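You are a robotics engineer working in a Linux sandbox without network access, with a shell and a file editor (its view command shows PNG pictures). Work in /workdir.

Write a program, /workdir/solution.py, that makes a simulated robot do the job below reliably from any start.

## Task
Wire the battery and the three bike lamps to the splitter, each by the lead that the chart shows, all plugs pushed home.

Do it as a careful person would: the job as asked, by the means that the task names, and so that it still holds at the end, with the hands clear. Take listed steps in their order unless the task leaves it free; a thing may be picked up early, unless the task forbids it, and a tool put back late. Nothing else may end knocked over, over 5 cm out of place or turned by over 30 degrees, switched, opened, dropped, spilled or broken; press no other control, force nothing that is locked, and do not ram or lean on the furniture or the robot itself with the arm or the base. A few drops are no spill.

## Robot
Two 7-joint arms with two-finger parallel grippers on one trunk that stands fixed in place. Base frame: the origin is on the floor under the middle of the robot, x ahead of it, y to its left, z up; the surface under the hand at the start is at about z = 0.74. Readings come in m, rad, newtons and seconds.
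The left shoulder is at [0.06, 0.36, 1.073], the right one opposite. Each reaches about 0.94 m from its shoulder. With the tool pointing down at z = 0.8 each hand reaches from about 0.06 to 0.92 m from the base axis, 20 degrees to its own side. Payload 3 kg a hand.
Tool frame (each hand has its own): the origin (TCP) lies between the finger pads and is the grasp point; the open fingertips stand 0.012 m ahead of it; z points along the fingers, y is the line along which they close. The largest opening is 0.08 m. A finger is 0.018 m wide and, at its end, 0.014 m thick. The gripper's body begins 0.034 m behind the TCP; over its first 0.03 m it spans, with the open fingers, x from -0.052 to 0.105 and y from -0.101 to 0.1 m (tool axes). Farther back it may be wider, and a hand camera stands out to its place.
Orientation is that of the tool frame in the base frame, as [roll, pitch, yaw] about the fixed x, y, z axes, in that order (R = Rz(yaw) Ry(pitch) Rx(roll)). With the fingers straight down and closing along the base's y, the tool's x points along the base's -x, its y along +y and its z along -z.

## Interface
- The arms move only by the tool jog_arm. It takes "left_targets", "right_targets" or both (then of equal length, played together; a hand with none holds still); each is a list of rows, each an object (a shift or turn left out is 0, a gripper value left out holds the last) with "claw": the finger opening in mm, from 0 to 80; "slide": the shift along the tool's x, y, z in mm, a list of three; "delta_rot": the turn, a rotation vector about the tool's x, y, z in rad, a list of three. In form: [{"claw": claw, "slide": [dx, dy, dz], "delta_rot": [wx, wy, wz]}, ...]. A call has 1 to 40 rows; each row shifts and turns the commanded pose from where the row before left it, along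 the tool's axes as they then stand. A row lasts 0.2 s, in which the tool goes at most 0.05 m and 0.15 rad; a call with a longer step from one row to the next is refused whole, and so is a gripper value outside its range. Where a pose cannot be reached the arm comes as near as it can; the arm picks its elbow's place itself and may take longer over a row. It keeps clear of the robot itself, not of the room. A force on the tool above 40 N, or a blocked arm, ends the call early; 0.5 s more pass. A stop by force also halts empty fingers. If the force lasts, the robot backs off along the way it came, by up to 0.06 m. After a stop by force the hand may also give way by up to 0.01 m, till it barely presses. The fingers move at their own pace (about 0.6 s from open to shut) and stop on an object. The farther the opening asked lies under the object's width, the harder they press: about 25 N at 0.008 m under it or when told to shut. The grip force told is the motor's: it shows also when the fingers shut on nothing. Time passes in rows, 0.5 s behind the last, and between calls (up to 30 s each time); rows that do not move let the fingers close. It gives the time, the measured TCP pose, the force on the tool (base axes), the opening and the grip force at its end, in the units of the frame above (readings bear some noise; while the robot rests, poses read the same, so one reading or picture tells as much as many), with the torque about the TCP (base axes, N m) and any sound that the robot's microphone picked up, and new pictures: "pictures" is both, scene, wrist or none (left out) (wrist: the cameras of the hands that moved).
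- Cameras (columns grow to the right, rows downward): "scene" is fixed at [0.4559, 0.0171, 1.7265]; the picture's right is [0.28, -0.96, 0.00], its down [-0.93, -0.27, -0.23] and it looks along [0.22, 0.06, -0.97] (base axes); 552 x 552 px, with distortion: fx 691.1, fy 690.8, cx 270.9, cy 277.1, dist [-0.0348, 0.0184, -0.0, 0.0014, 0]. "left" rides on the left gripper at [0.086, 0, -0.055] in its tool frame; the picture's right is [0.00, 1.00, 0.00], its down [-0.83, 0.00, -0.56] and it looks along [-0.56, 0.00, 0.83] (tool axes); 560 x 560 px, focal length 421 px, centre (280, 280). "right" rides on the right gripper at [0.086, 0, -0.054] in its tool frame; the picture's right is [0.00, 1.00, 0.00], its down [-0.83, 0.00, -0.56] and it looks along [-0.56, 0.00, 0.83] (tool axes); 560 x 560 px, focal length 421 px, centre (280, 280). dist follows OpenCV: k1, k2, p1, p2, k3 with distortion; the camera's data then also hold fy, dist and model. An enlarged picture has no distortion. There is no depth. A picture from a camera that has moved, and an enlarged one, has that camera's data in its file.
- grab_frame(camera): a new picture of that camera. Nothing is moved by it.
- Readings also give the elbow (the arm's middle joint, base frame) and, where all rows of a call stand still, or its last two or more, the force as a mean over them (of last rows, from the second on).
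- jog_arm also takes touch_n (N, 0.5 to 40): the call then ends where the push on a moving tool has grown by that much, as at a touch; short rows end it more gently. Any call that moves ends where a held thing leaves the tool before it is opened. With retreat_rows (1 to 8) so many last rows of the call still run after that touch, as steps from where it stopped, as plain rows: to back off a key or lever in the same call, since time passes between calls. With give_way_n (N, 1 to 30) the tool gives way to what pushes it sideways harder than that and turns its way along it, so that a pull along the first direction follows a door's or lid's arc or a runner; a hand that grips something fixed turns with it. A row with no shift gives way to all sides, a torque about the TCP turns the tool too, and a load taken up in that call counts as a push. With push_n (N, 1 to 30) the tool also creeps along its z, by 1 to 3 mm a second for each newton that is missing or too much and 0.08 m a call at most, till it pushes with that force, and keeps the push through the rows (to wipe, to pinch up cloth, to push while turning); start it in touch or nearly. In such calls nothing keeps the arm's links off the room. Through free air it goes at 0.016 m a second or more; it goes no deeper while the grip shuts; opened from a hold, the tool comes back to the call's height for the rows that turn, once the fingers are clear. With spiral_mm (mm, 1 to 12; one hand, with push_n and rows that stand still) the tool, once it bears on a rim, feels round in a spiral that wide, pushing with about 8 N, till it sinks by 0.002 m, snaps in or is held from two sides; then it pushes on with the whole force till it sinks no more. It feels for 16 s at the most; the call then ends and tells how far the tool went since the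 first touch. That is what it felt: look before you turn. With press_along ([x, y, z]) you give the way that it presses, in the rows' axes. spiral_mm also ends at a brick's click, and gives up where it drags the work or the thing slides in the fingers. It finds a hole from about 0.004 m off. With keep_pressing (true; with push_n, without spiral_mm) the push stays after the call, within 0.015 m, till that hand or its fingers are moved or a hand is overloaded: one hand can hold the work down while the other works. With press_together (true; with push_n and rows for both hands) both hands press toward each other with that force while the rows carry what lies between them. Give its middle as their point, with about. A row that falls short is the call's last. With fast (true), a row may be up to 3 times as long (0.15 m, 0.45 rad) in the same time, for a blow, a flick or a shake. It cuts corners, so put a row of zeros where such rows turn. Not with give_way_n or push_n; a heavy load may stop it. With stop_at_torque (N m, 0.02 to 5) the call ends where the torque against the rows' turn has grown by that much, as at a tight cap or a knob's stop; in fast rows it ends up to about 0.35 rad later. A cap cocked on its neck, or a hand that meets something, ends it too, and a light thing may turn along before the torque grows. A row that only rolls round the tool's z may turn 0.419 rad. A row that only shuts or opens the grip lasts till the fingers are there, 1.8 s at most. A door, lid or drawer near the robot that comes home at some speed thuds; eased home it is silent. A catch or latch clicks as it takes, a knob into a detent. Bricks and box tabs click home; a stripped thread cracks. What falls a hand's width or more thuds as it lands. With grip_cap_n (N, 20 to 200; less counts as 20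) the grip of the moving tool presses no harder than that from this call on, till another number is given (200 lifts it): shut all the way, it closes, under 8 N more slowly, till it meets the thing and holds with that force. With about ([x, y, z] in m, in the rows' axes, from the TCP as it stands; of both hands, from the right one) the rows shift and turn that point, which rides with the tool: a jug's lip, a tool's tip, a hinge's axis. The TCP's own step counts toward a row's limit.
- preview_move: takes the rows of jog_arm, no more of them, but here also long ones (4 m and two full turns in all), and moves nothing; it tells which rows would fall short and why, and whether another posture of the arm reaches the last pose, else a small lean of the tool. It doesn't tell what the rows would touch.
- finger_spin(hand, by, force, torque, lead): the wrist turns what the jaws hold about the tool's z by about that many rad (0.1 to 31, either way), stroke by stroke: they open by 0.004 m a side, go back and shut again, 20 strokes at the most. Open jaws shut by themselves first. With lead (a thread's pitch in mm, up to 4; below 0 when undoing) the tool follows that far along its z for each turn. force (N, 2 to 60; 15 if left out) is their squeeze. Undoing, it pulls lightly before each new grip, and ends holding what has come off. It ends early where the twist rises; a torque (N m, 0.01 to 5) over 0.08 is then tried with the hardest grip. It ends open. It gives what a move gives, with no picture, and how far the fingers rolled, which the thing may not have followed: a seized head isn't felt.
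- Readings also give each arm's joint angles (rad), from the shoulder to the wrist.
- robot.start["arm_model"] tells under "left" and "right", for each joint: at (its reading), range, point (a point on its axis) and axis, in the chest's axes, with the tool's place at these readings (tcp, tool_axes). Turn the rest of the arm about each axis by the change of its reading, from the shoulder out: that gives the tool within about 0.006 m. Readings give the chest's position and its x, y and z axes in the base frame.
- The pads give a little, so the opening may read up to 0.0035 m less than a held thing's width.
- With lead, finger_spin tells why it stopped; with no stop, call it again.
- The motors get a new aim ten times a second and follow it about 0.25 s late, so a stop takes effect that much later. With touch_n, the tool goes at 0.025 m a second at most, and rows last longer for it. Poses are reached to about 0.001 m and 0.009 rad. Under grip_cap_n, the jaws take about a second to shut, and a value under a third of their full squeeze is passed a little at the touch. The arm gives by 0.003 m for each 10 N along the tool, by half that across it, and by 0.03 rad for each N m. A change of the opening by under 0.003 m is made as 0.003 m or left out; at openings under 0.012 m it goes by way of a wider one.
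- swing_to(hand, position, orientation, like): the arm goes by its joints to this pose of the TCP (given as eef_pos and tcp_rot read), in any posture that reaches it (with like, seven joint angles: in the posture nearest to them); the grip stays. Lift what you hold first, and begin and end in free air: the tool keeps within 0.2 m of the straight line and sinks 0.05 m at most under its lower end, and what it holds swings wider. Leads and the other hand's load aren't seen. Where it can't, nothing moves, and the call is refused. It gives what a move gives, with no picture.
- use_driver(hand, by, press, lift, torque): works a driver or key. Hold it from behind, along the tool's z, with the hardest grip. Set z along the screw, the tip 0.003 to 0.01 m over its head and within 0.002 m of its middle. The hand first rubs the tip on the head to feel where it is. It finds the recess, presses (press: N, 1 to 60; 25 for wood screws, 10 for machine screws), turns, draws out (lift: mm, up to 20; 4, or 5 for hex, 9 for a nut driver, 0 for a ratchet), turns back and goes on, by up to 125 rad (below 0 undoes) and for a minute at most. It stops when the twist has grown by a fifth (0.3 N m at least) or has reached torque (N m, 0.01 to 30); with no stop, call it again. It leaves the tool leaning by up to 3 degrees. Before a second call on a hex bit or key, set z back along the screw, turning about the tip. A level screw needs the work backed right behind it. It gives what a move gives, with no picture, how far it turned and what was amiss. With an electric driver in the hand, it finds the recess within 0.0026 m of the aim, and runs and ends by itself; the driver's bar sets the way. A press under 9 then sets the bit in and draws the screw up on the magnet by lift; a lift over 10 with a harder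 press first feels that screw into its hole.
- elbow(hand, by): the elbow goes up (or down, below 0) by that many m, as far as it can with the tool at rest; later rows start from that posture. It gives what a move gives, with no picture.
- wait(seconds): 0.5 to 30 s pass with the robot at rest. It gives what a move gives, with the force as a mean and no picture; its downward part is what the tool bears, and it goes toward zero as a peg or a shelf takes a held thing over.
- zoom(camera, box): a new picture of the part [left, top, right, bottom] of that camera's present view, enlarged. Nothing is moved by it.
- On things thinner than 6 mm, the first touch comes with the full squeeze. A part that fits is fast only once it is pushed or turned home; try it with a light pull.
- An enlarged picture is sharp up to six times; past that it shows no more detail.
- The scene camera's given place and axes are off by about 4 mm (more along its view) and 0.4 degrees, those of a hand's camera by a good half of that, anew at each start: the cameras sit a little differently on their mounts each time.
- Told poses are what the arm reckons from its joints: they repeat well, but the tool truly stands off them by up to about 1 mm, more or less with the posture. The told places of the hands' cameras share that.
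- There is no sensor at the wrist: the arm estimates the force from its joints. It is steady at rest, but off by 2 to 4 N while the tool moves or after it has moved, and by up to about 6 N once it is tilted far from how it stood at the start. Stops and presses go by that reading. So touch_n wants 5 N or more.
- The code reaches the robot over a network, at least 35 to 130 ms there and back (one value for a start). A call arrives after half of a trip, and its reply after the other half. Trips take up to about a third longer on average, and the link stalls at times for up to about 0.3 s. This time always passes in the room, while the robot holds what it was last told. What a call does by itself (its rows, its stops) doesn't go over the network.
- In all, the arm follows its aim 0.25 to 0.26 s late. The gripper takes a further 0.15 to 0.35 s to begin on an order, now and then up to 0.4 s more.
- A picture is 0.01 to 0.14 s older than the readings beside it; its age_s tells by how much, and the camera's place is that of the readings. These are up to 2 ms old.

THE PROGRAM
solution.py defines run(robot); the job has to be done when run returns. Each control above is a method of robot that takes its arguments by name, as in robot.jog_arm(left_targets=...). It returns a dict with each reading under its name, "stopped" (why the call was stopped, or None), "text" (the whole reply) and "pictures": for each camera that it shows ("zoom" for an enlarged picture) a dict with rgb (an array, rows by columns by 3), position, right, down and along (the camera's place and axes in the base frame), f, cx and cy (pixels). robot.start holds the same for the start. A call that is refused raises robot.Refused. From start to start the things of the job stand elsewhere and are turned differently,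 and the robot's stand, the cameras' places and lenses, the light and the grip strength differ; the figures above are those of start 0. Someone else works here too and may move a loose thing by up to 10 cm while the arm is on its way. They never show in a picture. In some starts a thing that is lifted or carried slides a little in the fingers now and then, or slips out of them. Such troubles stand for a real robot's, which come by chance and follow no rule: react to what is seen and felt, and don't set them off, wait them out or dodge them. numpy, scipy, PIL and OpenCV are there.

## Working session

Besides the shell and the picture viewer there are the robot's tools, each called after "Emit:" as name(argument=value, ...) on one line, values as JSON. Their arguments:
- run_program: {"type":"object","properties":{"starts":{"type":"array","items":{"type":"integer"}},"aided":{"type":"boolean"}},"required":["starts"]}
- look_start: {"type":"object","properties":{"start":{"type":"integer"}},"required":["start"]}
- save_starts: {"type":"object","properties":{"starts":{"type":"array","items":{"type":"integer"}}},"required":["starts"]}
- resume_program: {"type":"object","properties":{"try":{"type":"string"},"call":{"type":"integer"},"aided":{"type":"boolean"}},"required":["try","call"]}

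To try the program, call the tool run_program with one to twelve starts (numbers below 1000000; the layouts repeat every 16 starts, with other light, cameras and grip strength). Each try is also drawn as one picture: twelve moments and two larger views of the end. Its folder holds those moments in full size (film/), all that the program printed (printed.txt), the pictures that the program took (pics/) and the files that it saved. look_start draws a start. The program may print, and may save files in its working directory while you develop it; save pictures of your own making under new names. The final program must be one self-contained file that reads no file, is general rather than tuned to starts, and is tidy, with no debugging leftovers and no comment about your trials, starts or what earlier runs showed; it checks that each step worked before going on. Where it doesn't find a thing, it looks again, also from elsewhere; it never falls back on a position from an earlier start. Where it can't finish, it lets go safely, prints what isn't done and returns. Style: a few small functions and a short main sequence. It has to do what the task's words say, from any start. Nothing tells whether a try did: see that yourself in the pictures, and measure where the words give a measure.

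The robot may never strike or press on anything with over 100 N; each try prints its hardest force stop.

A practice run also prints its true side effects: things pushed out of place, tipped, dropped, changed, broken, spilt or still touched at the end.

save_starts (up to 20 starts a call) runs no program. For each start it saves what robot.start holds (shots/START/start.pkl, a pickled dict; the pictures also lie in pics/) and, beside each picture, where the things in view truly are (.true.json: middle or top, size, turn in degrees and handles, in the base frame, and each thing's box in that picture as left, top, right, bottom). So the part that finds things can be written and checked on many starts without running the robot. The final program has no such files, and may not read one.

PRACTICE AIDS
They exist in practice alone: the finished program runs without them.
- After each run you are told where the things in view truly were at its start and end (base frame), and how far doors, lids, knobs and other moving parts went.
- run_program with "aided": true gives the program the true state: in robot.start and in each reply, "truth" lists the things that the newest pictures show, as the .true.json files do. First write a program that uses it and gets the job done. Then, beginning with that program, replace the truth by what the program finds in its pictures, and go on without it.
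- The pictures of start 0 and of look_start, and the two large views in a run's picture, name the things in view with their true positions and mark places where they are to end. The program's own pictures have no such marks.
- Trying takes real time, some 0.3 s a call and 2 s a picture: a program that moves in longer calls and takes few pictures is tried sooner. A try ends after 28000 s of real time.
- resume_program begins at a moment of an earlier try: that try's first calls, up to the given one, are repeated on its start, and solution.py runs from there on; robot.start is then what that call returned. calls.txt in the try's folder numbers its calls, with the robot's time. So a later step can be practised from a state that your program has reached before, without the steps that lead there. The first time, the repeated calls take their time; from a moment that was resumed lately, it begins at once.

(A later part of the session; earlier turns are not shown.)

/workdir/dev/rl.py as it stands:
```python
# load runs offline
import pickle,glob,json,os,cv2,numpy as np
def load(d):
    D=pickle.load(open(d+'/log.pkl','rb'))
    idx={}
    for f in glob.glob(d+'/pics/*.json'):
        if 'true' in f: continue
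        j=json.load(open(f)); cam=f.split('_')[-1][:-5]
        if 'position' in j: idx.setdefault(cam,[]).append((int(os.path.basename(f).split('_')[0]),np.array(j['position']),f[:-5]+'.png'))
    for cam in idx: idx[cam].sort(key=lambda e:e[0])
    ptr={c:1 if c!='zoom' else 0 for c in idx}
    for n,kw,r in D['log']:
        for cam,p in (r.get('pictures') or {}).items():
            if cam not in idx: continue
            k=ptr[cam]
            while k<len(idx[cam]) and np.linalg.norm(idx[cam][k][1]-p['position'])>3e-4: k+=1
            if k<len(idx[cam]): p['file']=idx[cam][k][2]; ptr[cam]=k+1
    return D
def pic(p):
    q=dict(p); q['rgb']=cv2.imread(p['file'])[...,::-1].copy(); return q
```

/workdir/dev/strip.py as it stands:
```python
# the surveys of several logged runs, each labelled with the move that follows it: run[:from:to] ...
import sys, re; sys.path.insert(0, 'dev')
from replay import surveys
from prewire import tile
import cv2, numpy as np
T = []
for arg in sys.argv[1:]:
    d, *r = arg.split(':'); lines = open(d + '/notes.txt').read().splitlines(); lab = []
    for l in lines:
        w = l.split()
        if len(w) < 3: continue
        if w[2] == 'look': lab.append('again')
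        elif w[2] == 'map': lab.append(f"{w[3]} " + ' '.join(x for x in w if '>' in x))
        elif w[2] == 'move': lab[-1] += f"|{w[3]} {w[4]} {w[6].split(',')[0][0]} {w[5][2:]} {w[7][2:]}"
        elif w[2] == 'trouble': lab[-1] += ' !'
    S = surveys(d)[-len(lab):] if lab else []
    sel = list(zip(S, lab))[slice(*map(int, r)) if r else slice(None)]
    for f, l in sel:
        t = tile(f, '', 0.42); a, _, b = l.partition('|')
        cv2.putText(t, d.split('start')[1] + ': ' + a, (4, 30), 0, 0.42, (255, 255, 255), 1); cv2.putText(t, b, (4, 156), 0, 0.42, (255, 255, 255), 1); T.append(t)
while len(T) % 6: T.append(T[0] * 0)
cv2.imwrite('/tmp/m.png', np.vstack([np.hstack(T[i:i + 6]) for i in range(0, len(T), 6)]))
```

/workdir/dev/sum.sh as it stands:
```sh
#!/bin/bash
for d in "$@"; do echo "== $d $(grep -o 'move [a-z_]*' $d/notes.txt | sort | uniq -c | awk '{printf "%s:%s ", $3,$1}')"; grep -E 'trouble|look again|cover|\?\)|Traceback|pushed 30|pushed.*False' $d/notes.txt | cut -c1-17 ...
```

```bash
cd /workdir; bash dev/sum.sh runs/066_*; python dev/strip.py runs/066_start178:4:26 runs/066_start162:4:12
```

```text
== runs/066_start128 carry_cable:2 carry_plug:5 plug_in:8 rake:6 
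== runs/066_start130 carry_cable:1 carry_plug:7 plug_in:8 rake:4 
[441s #177] pushed 24 [ 10.2  -0.1   0.   16.5 -26.7] False it sank and bears again, or is held from
== runs/066_start131 carry_cable:3 carry_plug:5 plug_in:8 rake:7 
== runs/066_start135 carry_cable:1 carry_plug:6 plug_in:8 rake:8 
== runs/066_start146 carry_cable:1 carry_plug:7 plug_in:8 rake:4 
== runs/066_start147 carry_cable:5 carry_plug:3 plug_in:8 rake:6 
[457s #177] pushed 24 [  9.4   0.1  -3.5   7.  -17.3] False 
== runs/066_start162 carry_plug:7 plug_in:9 rake:4 
[303s #121] trouble the fingers came down on something
[362s #146] pushed 24 [ 11.   -0.2   1.1   3.8 -29.3] False  it sank and bears again, or is held fro
== runs/066_start163 carry_cable:6 carry_plug:3 plug_in:8 rake:4 
== runs/066_start178 carry_cable:2 carry_plug:6 plug_in:9 rake:4 
[309s #122] look again
[311s #123] look again
[367s #144] pushed 24 [ 11.4   0.4  -0.   21.4 -25.6] False it sank and bears again, or is held from
== runs/066_start217 carry_cable:1 carry_plug:6 plug_in:8 rake:4 
== runs/066_start233 carry_cable:1 carry_plug:6 plug_in:8 rake:4 
== runs/066_start249 carry_cable:2 carry_plug:6 plug_in:8 rake:4 
[484s #193] pushed 24 [ 8.7 -0.6  0.2  7.3 -4.5] False 
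```

View /tmp/m.png

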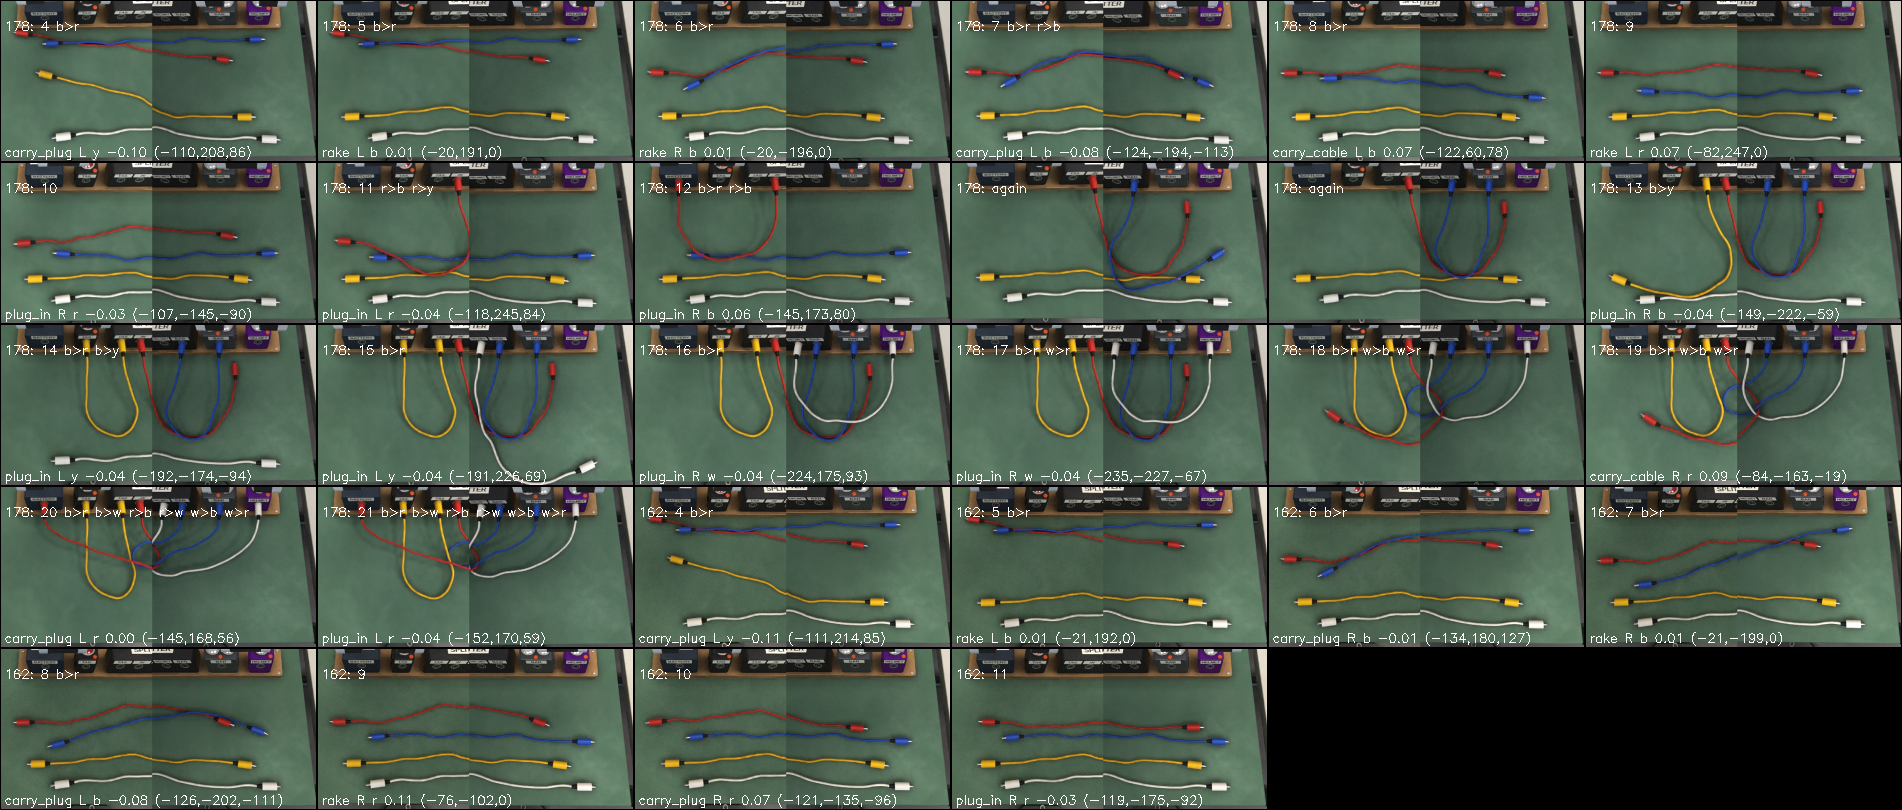

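```bash
cd /workdir && sed -n '/map 12/,/map 13/p' runs/066_start178/notes.txt | cut -c1-150; grep -A3 -E 'move plug_in . c=(0\.|-0\.0[01])' runs/0{33,52,66}_*/notes.txt | grep -E 'move|above|trouble' | sed -E 's/runs.(...)_start([0-9]+).notes.txt.\[[^]]*\]/\1:\2/; s/ at\(.*//; s/move plug_in//' | awk '/c=/{printf "\n%s", $0; next}{printf " %s %s", $2, $3}' ; python - <<'EOF'
import sys; sys.path.insert(0, 'dev')
from rl import *
D = load('runs/066_start178'); fs = []
for i, (n, kw, r) in enumerate(D['log'][107:121], 108):
    p = (r.get('pictures') or {}).get('right')
    if p and 'file' in p: fs.append(p['file'])
print(fs)
cv2.imwrite('/tmp/m.png', np.hstack([cv2.imread(f)[::-1, ::-1] for f in fs[:3]]))
EOF
```

```text
[278s #108] map 12 y(-190,-175,-96) y(-189,226,93) b(-142,-227,-87) b(-145,175,90) w(-230,-226,-92) w(-223,176,97) b>r r>b
[278s #108] move plug_in R c=0.06 b(-145,175,90) at(-145,173,80) to(0,-57)
[282s #109] hover [-4.  -0.7  3.2] -2.1389 0.8577
[287s #111] above 0.0006
[288s #112] gap 0.0118
[293s #113] expected [-2.  -0.   4.8]
[293s #113] ring BAR [ 1.7 -1.4] 0.3470 held [-3.2 -0.   6. ] -1.9128
[298s #115] pushed 24 [ 10.6   0.1   1.3   7.9 -25.6] True  it sank and bears again, or is held fro
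[304s #119] tight [ 0.  0.  0. -0.  1.] d): the force on the tool changed by as mu
[309s #122] look again
[311s #123] look again
[311s #123] map 13 r(-49,-163,3) y(-193,-177,-95) y(-188,227,92) b(-148,-224,-59) w(-232,-227,-93) w(-223,177,96) b>y

033:82  R c=0.04 b(-137,-180,-85) above 0.0025
033:83  L c=0.01 r(-208,-181,-93) above 0.0018
052:112  L c=0.02 w(-148,185,89) above 0.0022
052:114  R c=0.04 b(-124,-194,-30) above 0.0017
052:114  R c=0.01 r(-204,-212,175) above 0.0089 trouble the
052:114  R c=0.05 r(-144,-199,11) above 0.0017
052:115  R c=0.07 b(-137,-201,-82) above 0.0052 trouble the
052:115  R c=0.06 b(-138,-202,-72) above 0.0062 trouble the
052:115  L c=0.04 y(-169,-206,-120) above 0.0003
052:121  R c=0.03 r(-170,-174,-103) above 0.0024
052:153  R c=0.05 b(-114,178,96) above 0.0017
052:169  R c=0.05 b(-120,179,90) above 0.0024
052:185  R c=0.05 b(-135,175,86) above 0.0026
052:185  R c=0.04 r(-167,-185,-89) above 0.0027
066:130  R c=0.00 r(-121,-177,-91) above 0.0022
066:130  R c=0.10 b(-155,176,87) above 0.0025
066:131  L c=-0.00 r(-190,-175,-100) above 0.0023
066:146  R c=0.10 b(-181,178,97) above 0.0019
066:147  L c=0.02 r(-192,-180,-99) above 0.0017
066:162  R c=0.11 b(-142,179,92) above 0.0091 trouble the
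066:162  R c=0.12 b(-147,180,88) above 0.0030
066:178  R c=0.06 b(-145,175,90) above 0.0006
066:217  R c=0.00 b(-118,177,89) above 0.0020
066:217  R c=0.06 r(-171,-172,-105) above 0.0017
066:233  R c=-0.01 b(-121,181,89) above 0.0022
066:233  R c=0.04 r(-170,-175,-102) above 0.0023
066:249  R c=0.01 b(-123,179,89) above 0.0017
066:249  R c=0.06 r(-170,-178,-98) above 0.0018['runs/066_start178/pics/140_right.png', 'runs/066_start178/pics/141_right.png', 'runs/066_start178/pics/146_right.png']
```

View /tmp/m.png

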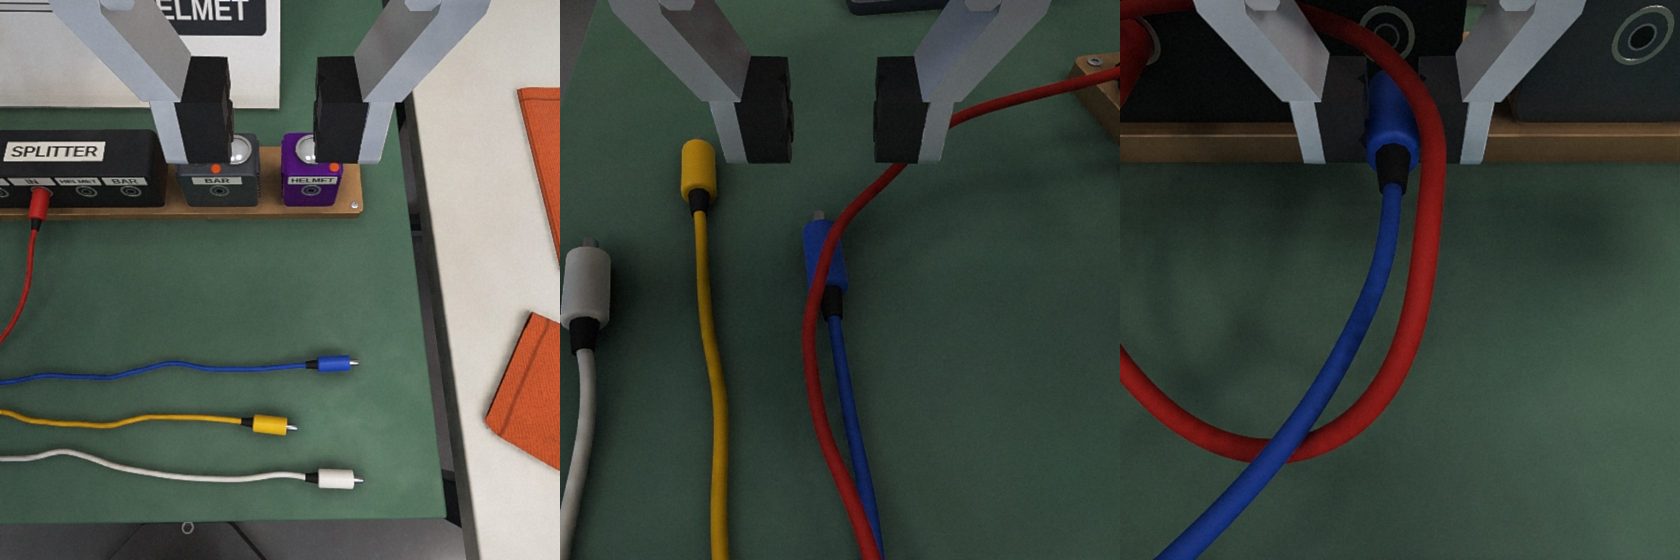

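```bash
cd /workdir && ls dev runs | head -80 && wc -l dev/main.py solution.py && cat dev/build.py
```

```text
dev:
build.py
calib.py
calls.py
cov.py
cov2.py
dbg.py
e_ins.py
e_probe.py
exlib.py
final_v1.py
final_v2.py
final_v3.py
final_v4.py
forcedraw.py
gap.py
gap98.py
gapall.py
geo.py
hov.py
inhand.py
inject.py
inject2.py
ins.py
joined.py
keeporder.py
layonly.py
main.py
main_drawout.py
main_v1.py
main_v2.py
main_v3.py
main_v4.py
main_v5.py
main_v6.py
main_v7.py
mapsat.py
mont.py
nv.py
off.py
over.py
p1.py
p2.py
p3.py
peek.py
prewire.py
pull.py
pull90.py
re105.py
reach.py
rect.py
replay.py
rl.py
seat.py
stops.py
strip.py
sum.sh
surveys.py
t1.py
t10.py
t11.py
t12.py
t2.py
t3.py
t4.py
t5.py
t6.py
t7.py
t8.py
t9.py
wireonly.py

runs:
002_start0
003_start0
004_start1
004_start2
004_start3
004_start5
004_start6
  935 dev/main.py
  978 solution.py
 1913 total
# final build: main.py without the notes
import re
s=open('dev/main.py').read()
s=s.replace("def note(*words):\n    pass\n\n\n","")
s=re.sub(r"(?m)^ +note\(.*\)\n","",s)
assert 'note' not in s
open('solution.py','w').write(s); compile(s,'solution.py','exec')
```

```bash
cd /workdir && sed -n 1,420p dev/main.py
```

```text
"""Wires the battery and the three lamps to the splitter.

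The hand is too wide to come down on a plug near the units, so the leads are first laid out in
lanes in front of the board. Then each lead is plugged in, and all plugs are checked by hand and eye.
Once the board is found, all is reckoned in its frame: the origin is on the table under the middle
of the splitter's face, x points into the face and y to the left. A pose is (x, y, z, yaw, tilt).
"""
from collections import namedtuple
from contextlib import suppress
from itertools import combinations, permutations

import cv2
import numpy as np
from scipy import ndimage, optimize
from scipy.spatial.transform import Rotation

SIDE = {'left': 1, 'right': -1}
SOCKETS = {'battery': 0.212, 'tail lamp': 0.128, 'TAIL': 0.057, 'IN': 0.019,  # y along the board
           'HELMET': -0.019, 'BAR': -0.057, 'bar lamp': -0.133, 'helmet lamp': -0.212}
CHART = {'red': ('IN', 'battery'), 'yellow': ('TAIL', 'tail lamp'),  # as printed on the set's wiring chart
         'blue': ('BAR', 'bar lamp'), 'white': ('HELMET', 'helmet lamp')}
TABLE_Z, SOCKET_Z = 0.74, 0.042
PLUG_RADIUS, PLUG_HALF, PIN = 0.0065, 0.013, 0.009
CABLE_RADIUS, LEAD_LENGTH = 0.00225, 0.40
FINGERTIP, FINGER_ROOM, REACH, HIGH_REACH = 0.012, 0.004, 0.79, 0.72
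EASY = 0.05  # the cost of a move, reckoned in metres of cable, up to which a grip counts as clean
PAD_EDGES = [((8.6, 9.0, 7.5), (8.8, 9.1, -4.5), (0, 1, 0)),  # mm: two ends, and the way out of the pad
             ((7.3, 7.8, -6.0), (-6.7, 7.7, -5.9), (0, 1, 0)),
             ((-8.15, 1.5, -5.9), (-8.15, 6.5, -5.9), (-0.6, 0, -0.8)),
             ((7.3, 2.0, 11.1), (7.3, 7.0, 11.1), (0.6, 0, 0.8))]
PLUG_RIMS = [(12.5, 6.3, (-0.7, 0.7), (0.6, 0.8)),  # mm along the plug, radius, arc from the top, way to the dark side
             (-13.95, 4.0, (-1.2, 1.2), (-0.6, -0.8)),
             (-24.3, 2.3, (-0.6, 0.6), (0.6, 0.8)),
             (-11.5, 6.65, (-2.1, -1.5), (0, 1)), (-11.5, 6.65, (1.5, 2.1), (0, 1))]
GRID = np.stack(np.meshgrid(np.arange(-0.36, -0.0065, 0.001), np.arange(-0.42, 0.52, 0.001), 0.004,
                            indexing='ij'), -1)[:, :, 0]  # the millimetre cells of the table's maps

Plug = namedtuple('Plug', 'colour at heading')  # heading is None where only the cable's end is seen
Table = namedtuple('Table', 'plugs seated paint clutter bulky front stacked')  # stacked: (upper, lower) colours
Move = namedtuple('Move', 'cost skill hand pose plug goal')


class Trouble(Exception):
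    """A step did not go as planned."""


def note(*words):
    pass


# ---------------------------------------------------------------- geometry and pictures

def direction(heading):
    return np.array([np.cos(heading), np.sin(heading), 0])


def tool_axes(yaw, tilt):
    return Rotation.from_euler('yz', [np.pi - tilt, yaw]).as_matrix()


def wrist_yaw(hand, yaw):
    """The same heading, counted within the turn that this wrist has."""
    middle = -SIDE[hand] * np.radians(58)
    return (yaw - middle + np.pi) % (2 * np.pi) - np.pi + middle


def climb(score, start, steps, tolerance=0.03):
    """The nearby maximum of score, and its value."""
    simplex = np.vstack([np.zeros(len(steps)), np.eye(len(steps))])
    best = optimize.minimize(lambda p: -score(start + p * steps), simplex[0], method='Nelder-Mead',
                             options={'initial_simplex': simplex, 'xatol': tolerance, 'fatol': np.inf})
    return start + best.x * steps, -best.fun


def lattice(*ranges):
    return np.stack(np.meshgrid(*ranges), -1).reshape(-1, len(ranges))


class View:
    """A picture, with its camera moved by shift and placed in the frame (origin, axes)."""

    def __init__(self, picture, origin, axes, shift):
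        told = np.array([picture['right'], picture['down'], picture['along']])
        self.axes = told @ axes
        self.eye = (picture['position'] + shift @ told - origin) @ axes
        self.f, self.centre = picture['f'], np.array([picture['cx'], picture['cy']]) - 0.5
        self.rgb = picture['rgb'].astype(np.float32)

    def sample(self, image, points):
        """The image's values where these points appear; nan outside it."""
        local = (points - self.eye) @ self.axes.T
        pixels = (self.centre + self.f * local[..., :2] / np.maximum(local[..., 2:], 1e-3)).astype(np.float32)
        values = cv2.remap(image, pixels.reshape(-1, *pixels.shape[-2:]), None, cv2.INTER_LINEAR, borderValue=np.nan)
        return values.reshape(points.shape[:-1])

    def shade(self, blur):
        return cv2.GaussianBlur(np.log(self.rgb.mean(axis=2) + 10), (0, 0), blur)

    def table_colour(self):
        red, green, blue = np.moveaxis(self.rgb, -1, 0)
        return np.median(self.rgb[(green > 1.15 * red) & (green > 1.05 * blue) & (green > 30)], axis=0)

    def masks(self, table_colour):
        """Where each colour shows, judged against the table's own colour."""
        image = cv2.GaussianBlur(self.rgb, (0, 0), 0.7) / table_colour + 0.02
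        level = image[..., 1]
        warm, cool = image[..., 0] / level, image[..., 2] / level
        masks = {'red': (warm > 2.2) & (cool > 0.8) & (cool < 1.6),
                 'yellow': (warm > 1.3) & (warm < 2.3) & (cool < 0.52),
                 'blue': (warm < 1.2) & (cool > 1.7),
                 'white': (warm > 1.14) & (warm < 1.6) & (cool > 0.95) & (cool < 1.45) & (level > 0.9),
                 'black': (warm > 1.1) & (warm < 1.9) & (cool > 0.95) & (cool < 1.7) & (level < 0.5),
                 'table': (abs(warm - 1) < 0.13) & (abs(cool - 1) < 0.16)}
        return {name: mask.astype(np.float32) for name, mask in masks.items()}


# ---------------------------------------------------------------- the robot

class Arms:
    """The robot, with its poses and pictures given in the board's frame, and what it has done so far."""

    def __init__(self, robot):
        self.robot, self.reply = robot, robot.start
        self.origin, self.axes = np.zeros(3), np.eye(3)
        self.shift = {hand: np.zeros(3) for hand in SIDE}
        self.table_colour, self.plugged, self.seats, self.tried = {}, set(), {}, []

    def tool(self, hand):
        return (np.array(self.reply[hand + '_eef_pos']),
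                Rotation.from_euler('xyz', self.reply[hand + '_tcp_rot']).as_matrix())

    def pose(self, hand):
        at, axes = self.tool(hand)
        axes = self.axes.T @ axes
        yaw = wrist_yaw(hand, np.arctan2(-axes[0, 1], axes[1, 1]))
        return np.r_[(at - self.origin) @ self.axes, yaw, np.arcsin(-axes[2, 0])]

    def gap(self, hand):
        return self.reply[hand + '_finger_gap']

    def view(self, hand):
        return View(self.reply['pictures'][hand], self.origin, self.axes, self.shift[hand])

    def stretch(self, hand, *points):
        """How far the farthest of these points is from the shoulder, along the floor."""
        shoulder = (np.array([0.06, 0.36 * SIDE[hand], 0]) - self.origin) @ self.axes
        distances = [np.linalg.norm((point - shoulder)[..., :2], axis=-1) for point in points]
        return np.max(np.broadcast_arrays(*distances), axis=0)

    def rows(self, hand, path, step, start=None):
        """The jog rows, at most a step long, that lead through these poses."""
        rows, last = [], self.pose(hand) if start is None else start
        axes = self.axes.T @ self.tool(hand)[1] if start is None else tool_axes(*start[3:])
        for goal in np.array(path, float):
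            count = 1 + int(max(np.linalg.norm((goal - last)[:3]) / step, np.linalg.norm((goal - last)[3:]) / 0.135))
            for pose in np.linspace(last, goal, count + 1)[1:]:
                turned = tool_axes(*pose[3:])
                rows.append({'slide': ((pose - last)[:3] @ axes * 1000).tolist(),
                             'delta_rot': Rotation.from_matrix(axes.T @ turned).as_rotvec().tolist()})
                last, axes = pose, turned
        return rows

    def jog(self, rows, **options):
        try:
            self.reply = self.robot.jog_arm(**{hand + '_targets': own for hand, own in rows.items()}, **options)
        except self.robot.Refused as refusal:
            raise Trouble(refusal)
        return self.reply['stopped']

    def move(self, paths, step=0.04, opening=None, look=False):
        """Takes each hand through its poses; opening goes to the first hand."""
        ends = {hand: path[-1:] for hand, path in paths.items()}
        if self.follow(paths, step, opening, look) and self.follow(ends, step, None, look):
            raise Trouble('a hand fell short')

    def follow(self, paths, step, opening, look):
        """Plays the paths together; tells whether a hand ended off its last pose."""
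        rows = {hand: self.rows(hand, path, step) for hand, path in paths.items()}
        count = max(len(own) for own in rows.values())
        rows = {hand: own + [{}] * (count - len(own)) for hand, own in rows.items()}
        if opening is not None:
            rows[next(iter(rows))][0]['claw'] = opening * 1000
        for first in range(0, count, 40):
            pictures = 'wrist' if look and first + 40 >= count else 'none'
            if self.jog({hand: own[first:first + 40] for hand, own in rows.items()}, pictures=pictures):
                raise Trouble(self.reply['stopped'])
        misses = [self.pose(hand) - path[-1] for hand, path in paths.items()]
        return any(np.linalg.norm(miss[:3]) > 0.005 or np.linalg.norm(miss[3:]) > 0.05 for miss in misses)

    def unwind(self, hand):
        """Once the shoulder has turned far, swings the arm back to its first posture, with the tool where it is."""
        if abs(self.reply[hand + '_joint angles'][0]) > 1.5:
            with suppress(self.robot.Refused):
                self.reply = self.robot.swing_to(hand=hand, position=self.reply[hand + '_eef_pos'],
                                                 orientation=self.reply[hand + '_tcp_rot'],
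                                                 like=self.robot.start[hand + '_joint angles'])
            note('unwound', hand, np.array(self.reply[hand + '_joint angles']), self.pose(hand) * 1000)

    def grip(self, hand, opening):
        self.jog({hand: [{'claw': opening * 1000}]})

    def lower(self, hand, pose, beyond=0.0):
        """Creeps down to the pose or so far beyond it, and backs off from a touch; gives how far above it that was."""
        near = raised(pose, 0.005)
        rows = self.rows(hand, [near], 0.0025) + self.rows(hand, [raised(pose, -beyond)], 0.0006, near)
        touched = self.jog({hand: rows}, touch_n=6)
        above = self.pose(hand)[2] - pose[2]
        if touched:
            self.jog({hand: [{'slide': [0, 0, -1]}]})
        return above


def at_height(pose, z):
    return np.r_[pose[:2], z, pose[3:]]


def raised(pose, by):
    return at_height(pose, pose[2] + by)


def aside(hand):
    """The path that takes the other hand out of this one's way."""
    other = 'right' if hand == 'left' else 'left'
    return {other: [(-0.22, 0.5 * SIDE[other], 0.3, 0, 0)]}


# ---------------------------------------------------------------- finding the board

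def camera_shift(arms, hand):
    """How far the hand's camera sits off its told place, from where it sees the finger pads."""
    view = View(arms.reply['pictures'][hand], *arms.tool(hand), np.zeros(3))
    edges = np.vstack([np.linspace(a, b, 12) for a, b, _ in PAD_EDGES]) / 1000 + (0, arms.gap(hand) / 2, 0)
    out = 0.0003 * np.repeat([edge[2] for edge in PAD_EDGES], 12, axis=0)
    inside, outside = (np.vstack([points, points * (1, -1, 1)]) for points in (edges - out, edges + out))

    def contrast(shade, shift):
        step = view.sample(shade, outside - shift) - view.sample(shade, inside - shift)
        return np.nan_to_num(np.clip(step, -0.2, 0.6)).mean(axis=-1)

    shifts, sharp = lattice(*[np.arange(-0.0077, 0.008, 0.0007)] * 3), view.shade(0.8)
    rough = shifts[contrast(view.shade(2.0), shifts[:, None]).argmax()]
    return view.axes @ climb(lambda shift: contrast(sharp, shift), rough, [0.0004] * 3)[0]


def face_contrast(view, shade, boards, sockets, light, darks):
    """For boards (x, y, z, yaw): how much brighter the spots 'light' round each socket are than 'darks'."""
    x, y, z, yaw = np.moveaxis(boards[..., None, :], -1, 0)

    def brightness(spots):
        across, up = np.add.outer(sockets, spots[:, 0]).ravel(), np.tile(spots[:, 1], len(sockets))
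        return view.sample(shade, np.stack([x - np.sin(yaw) * across, y + np.cos(yaw) * across, z + SOCKET_Z + up], -1))

    step = brightness(light) - np.max([brightness(dark) for dark in darks], axis=0)
    return np.nan_to_num(0.7 * np.tanh(np.maximum(step, -0.3) / 0.7)).mean(axis=-1)


def search_labels(views):
    """The board's rough place, from its row of white labels."""
    light, *darks = (lattice(np.linspace(-0.015, 0.015, 5), up) for up in (0.016, 0.002, -0.016, 0.027))
    sockets, shades, best = np.array(list(SOCKETS.values())), [view.shade(2.0) for view in views], (-1, None)
    for yaw in np.radians(np.arange(-12, 12.1, 1.5)):
        boards = lattice(np.arange(0.5, 0.9, 0.005), np.arange(-0.25, 0.3, 0.008), TABLE_Z, yaw)
        scores = sum(face_contrast(v, s, boards, sockets, light, darks) for v, s in zip(views, shades))
        best = max(best, (scores.max(), tuple(boards[scores.argmax()])))
    return np.array(best[1]), best[0]


def fit_rings(view, board, sockets, free):
    """The board's exact place, from the metal rings of these sockets; free tells which values may change."""
    around = np.linspace(0, 2 * np.pi, 24, endpoint=False)
    light, *darks = (radius * np.c_[np.cos(around), np.sin(around)] for radius in (0.0076, 0.0054, 0.0096))
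    shade, steps = view.shade(1.2), np.multiply(free, (0.0015, 0.002, 0.002, 0.006))

    def score(boards):
        return face_contrast(view, shade, boards, sockets, light, darks)

    boards = board + lattice(*[np.unique(step * np.arange(-4, 5)) for step in steps])
    return climb(score, boards[score(boards).argmax()], steps / 2)


def find_board(arms):
    """Calibrates the hands' cameras and sets the frame on the board."""
    shifts = [[camera_shift(arms, hand) for hand in SIDE]]

    def look(paths):
        arms.move(paths, look=True)
        shifts.append([camera_shift(arms, hand) for hand in SIDE])
        arms.shift = dict(zip(SIDE, np.median(shifts, axis=0)))
        return [arms.view(hand) for hand in SIDE]

    for ahead, apart in ((0.45, 0.2), (0.38, 0.17), (0.52, 0.24)):
        board, score = search_labels(look({hand: [(ahead, apart * side, 1.05, 0, 0)] for hand, side in SIDE.items()}))
        if score < 0.25:
            continue
        axes = Rotation.from_euler('z', board[3]).as_matrix()
        views = look({hand: [np.r_[board[:3] + axes @ (-0.13, 0.15 * side, 0.16), board[3], 0.26]]
                      for hand, side in SIDE.items()})
        halves = np.array(list(SOCKETS.values())).reshape(2, 4)
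        fits, scores = zip(*(fit_rings(view, board, half, (1, 1, 1, 1)) for view, half in zip(views, halves)))
        note('board', board, score, fits, scores, arms.shift)
        if min(scores) > 0.15:
            left, right = (fit[:3] + half.mean() * direction(fit[3] + np.pi / 2) for fit, half in zip(fits, halves))
            yaw = np.arctan2(right[0] - left[0], left[1] - right[1])
            arms.origin, arms.axes = (left + right) / 2, Rotation.from_euler('z', yaw).as_matrix()
            return
    raise Trouble('the board was not found')


# ---------------------------------------------------------------- finding the leads

def outline(eye, at, axis, grow):
    """Points on the outline of a plug's body as seen from eye, grown by so much."""
    side = np.cross(axis, at - eye)
    side /= np.linalg.norm(side)
    over = np.cross(axis, side) * np.sign((at - eye) @ axis)
    radius, half = PLUG_RADIUS + grow, PLUG_HALF + grow
    run, front = np.linspace(-0.011, 0.012, 8)[:, None], np.linspace(-1.2, 1.2, 9)[:, None]
    rear = np.c_[[-1.15, -1.0, -0.85, 0.85, 1.0, 1.15]]
    return at + np.vstack([run * axis + radius * side, run * axis - radius * side,
                           half * axis + radius * (np.sin(front) * side + np.cos(front) * over),
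                           (0.0005 - half) * axis + (radius - 0.0005) * (np.sin(rear) * side - np.cos(rear) * over)])


def fit_plug(view, masks, colour, at, headings, pitches=(0,)):
    """The plug of this colour near that place, and how well it fits (0 to 1).

    Its cable may hold it nose down, and other leads may hide parts of it, which then count for half.
    """
    blur = 0.0007 * view.f / np.linalg.norm(at - view.eye)
    others = cv2.dilate(sum(masks[name] for name in CHART if name != colour), None) * (1 - masks[colour])
    paint, filled, black = (cv2.GaussianBlur(mask, (0, 0), blur) for mask in
                            (masks[colour], masks[colour] + others / 2, np.maximum(masks['black'], others / 2)))

    def placed(guess, pitch):
        return np.r_[guess[:2], at[2] + PLUG_HALF * np.sin(pitch)], -tool_axes(guess[2], -pitch)[:, 0]

    def score(guess, pitch, band):
        middle, axis = placed(guess, pitch)
        inside = view.sample(filled, outline(view.eye, middle, axis, -band))
        outside = view.sample(paint, outline(view.eye, middle, axis, band))
        sleeve = view.sample(black, middle - np.outer([0.018, 0.020, 0.022], axis))
        behind, ahead = (view.sample(paint, middle + np.outer([0.026, 0.028, 0.030], way * axis)) for way in (-1, 1))
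        return np.nan_to_num(0.7 * (inside - outside).mean() + 0.2 * sleeve.mean() + 0.1 * (behind - ahead).mean())

    def fit(pitch):
        starts = sorted((np.r_[at[:2], heading] for heading in headings), key=lambda guess: -score(guess, pitch, 0.003))
        rough = max((climb(lambda guess: score(guess, pitch, 0.003), start, [0.003, 0.003, 0.15], 0.1)
                     for start in starts[:4]), key=lambda result: result[1])[0]
        fine, sharpness = climb(lambda guess: score(guess, pitch, 0.001), rough, [0.0007, 0.0007, 0.04])
        return sharpness - 0.1 * pitch, Plug(colour, placed(fine, pitch)[0], fine[2]), score(fine, pitch, 0.002)

    return max(map(fit, pitches), key=lambda result: result[0])[1:]


def held_plug(arms, hand, expected):
    """Where the held plug sits in the tool's axes, and the tilt that makes it level, from the rims seen on it."""
    view = View(arms.reply['pictures'][hand], *arms.tool(hand), arms.shift[hand])

    def rims(grow):
        return np.array([(along + grow * out[0], *(radius + grow * out[1]) * np.array([np.sin(angle), np.cos(angle)]))
                         for along, radius, arc, out in PLUG_RIMS for angle in np.linspace(*arc, 9)]) / 1000

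    def score(guesses, image, points):
        turns = np.array([tool_axes(0, tilt) for tilt in guesses[:, 3]])
        light, dark = (view.sample(image, expected + guesses[:, None, :3] + own @ turns) for own in points)
        return np.sqrt(np.nan_to_num(light - dark).clip(0) + 2).mean(axis=1) - 3e4 * (guesses[:, :3] ** 2).sum(axis=1)

    soft, sharp = (cv2.GaussianBlur(view.rgb.max(axis=2), (0, 0), blur) for blur in (2.5, 1.0))
    guesses = lattice(np.linspace(-0.008, 0.008, 21), 0, np.linspace(-0.0056, 0.0056, 15), np.linspace(-0.24, 0.24, 13))
    rough, near = guesses[score(guesses, soft, (rims(-0.8), rims(0.8))).argmax()], (rims(-0.4), rims(0.4))
    fine = climb(lambda guess: score(guess[None], sharp, near)[0], rough, [0.0005, 0.0003, 0.0005, 0.02])[0]
    return expected + fine[:3] * (1, 0, 1), fine[3]


def loose_plugs(view, masks, colour, top):
    """Fits a plug wherever this colour, together with what lies across it, is too thick for a cable."""
    own, bare = (view.sample(masks[name], GRID) > 0.5 for name in (colour, 'table'))
    cores, count = ndimage.label(ndimage.distance_transform_edt(top & ~bare & ~thick_parts(~own, 9)) > 4.2)
    cores = [GRID[cores == index + 1] for index in range(count)]
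    return [fit_plug(view, masks, colour, np.r_[core.mean(axis=0)[:2], PLUG_RADIUS], np.arange(16) * np.pi / 8)
            for core in cores if 12 < len(core) < 500]


def distinct(fits):
    """The plugs that fit well, each only once."""
    plugs = []
    for plug, score in sorted(fits, key=lambda fit: -fit[1] + 0.1 * abs(fit[0].at[1])):
        if score > 0.5 and all(np.linalg.norm(plug.at - other.at) > 0.012 for other in plugs):
            plugs.append(plug)
    return plugs


def sits_in(view, paint, name):
    """Whether a plug's body of this paint shows right in front of the socket."""
    body = lattice(np.linspace(-0.023, -0.003, 8), SOCKETS[name] + np.linspace(-0.003, 0.003, 3), SOCKET_Z)
    return np.nan_to_num(view.sample(paint, body)).mean() > 0.6


def table_top(green):
    """The map's cells that belong to the table."""
    green = cv2.morphologyEx(green.astype(np.uint8), cv2.MORPH_OPEN, np.ones((9, 9)))
    return cv2.fillConvexPoly(np.zeros_like(green), cv2.convexHull(cv2.findNonZero(green)), 1) > 0


def without_specks(flat):
    blobs, _ = ndimage.label(ndimage.binary_opening(flat, np.ones((2, 2))))
    return (blobs > 0) & (np.bincount(blobs.ravel())[blobs] > 60)


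def thick_parts(flat, width):
    disc = cv2.getStructuringElement(cv2.MORPH_ELLIPSE, (width, width))
    return cv2.morphologyEx(flat.view(np.uint8), cv2.MORPH_OPEN, disc) > 0


def lies_on(upper, lower, sleeves):
    """Whether the upper lead's paint fills a gap in the lower one's."""
    def pieces(bridge):
        return len(np.unique(ndimage.label(cv2.dilate((lower | bridge).view(np.uint8), None))[0][lower]))

    return pieces(sleeves | upper) < pieces(sleeves)
```

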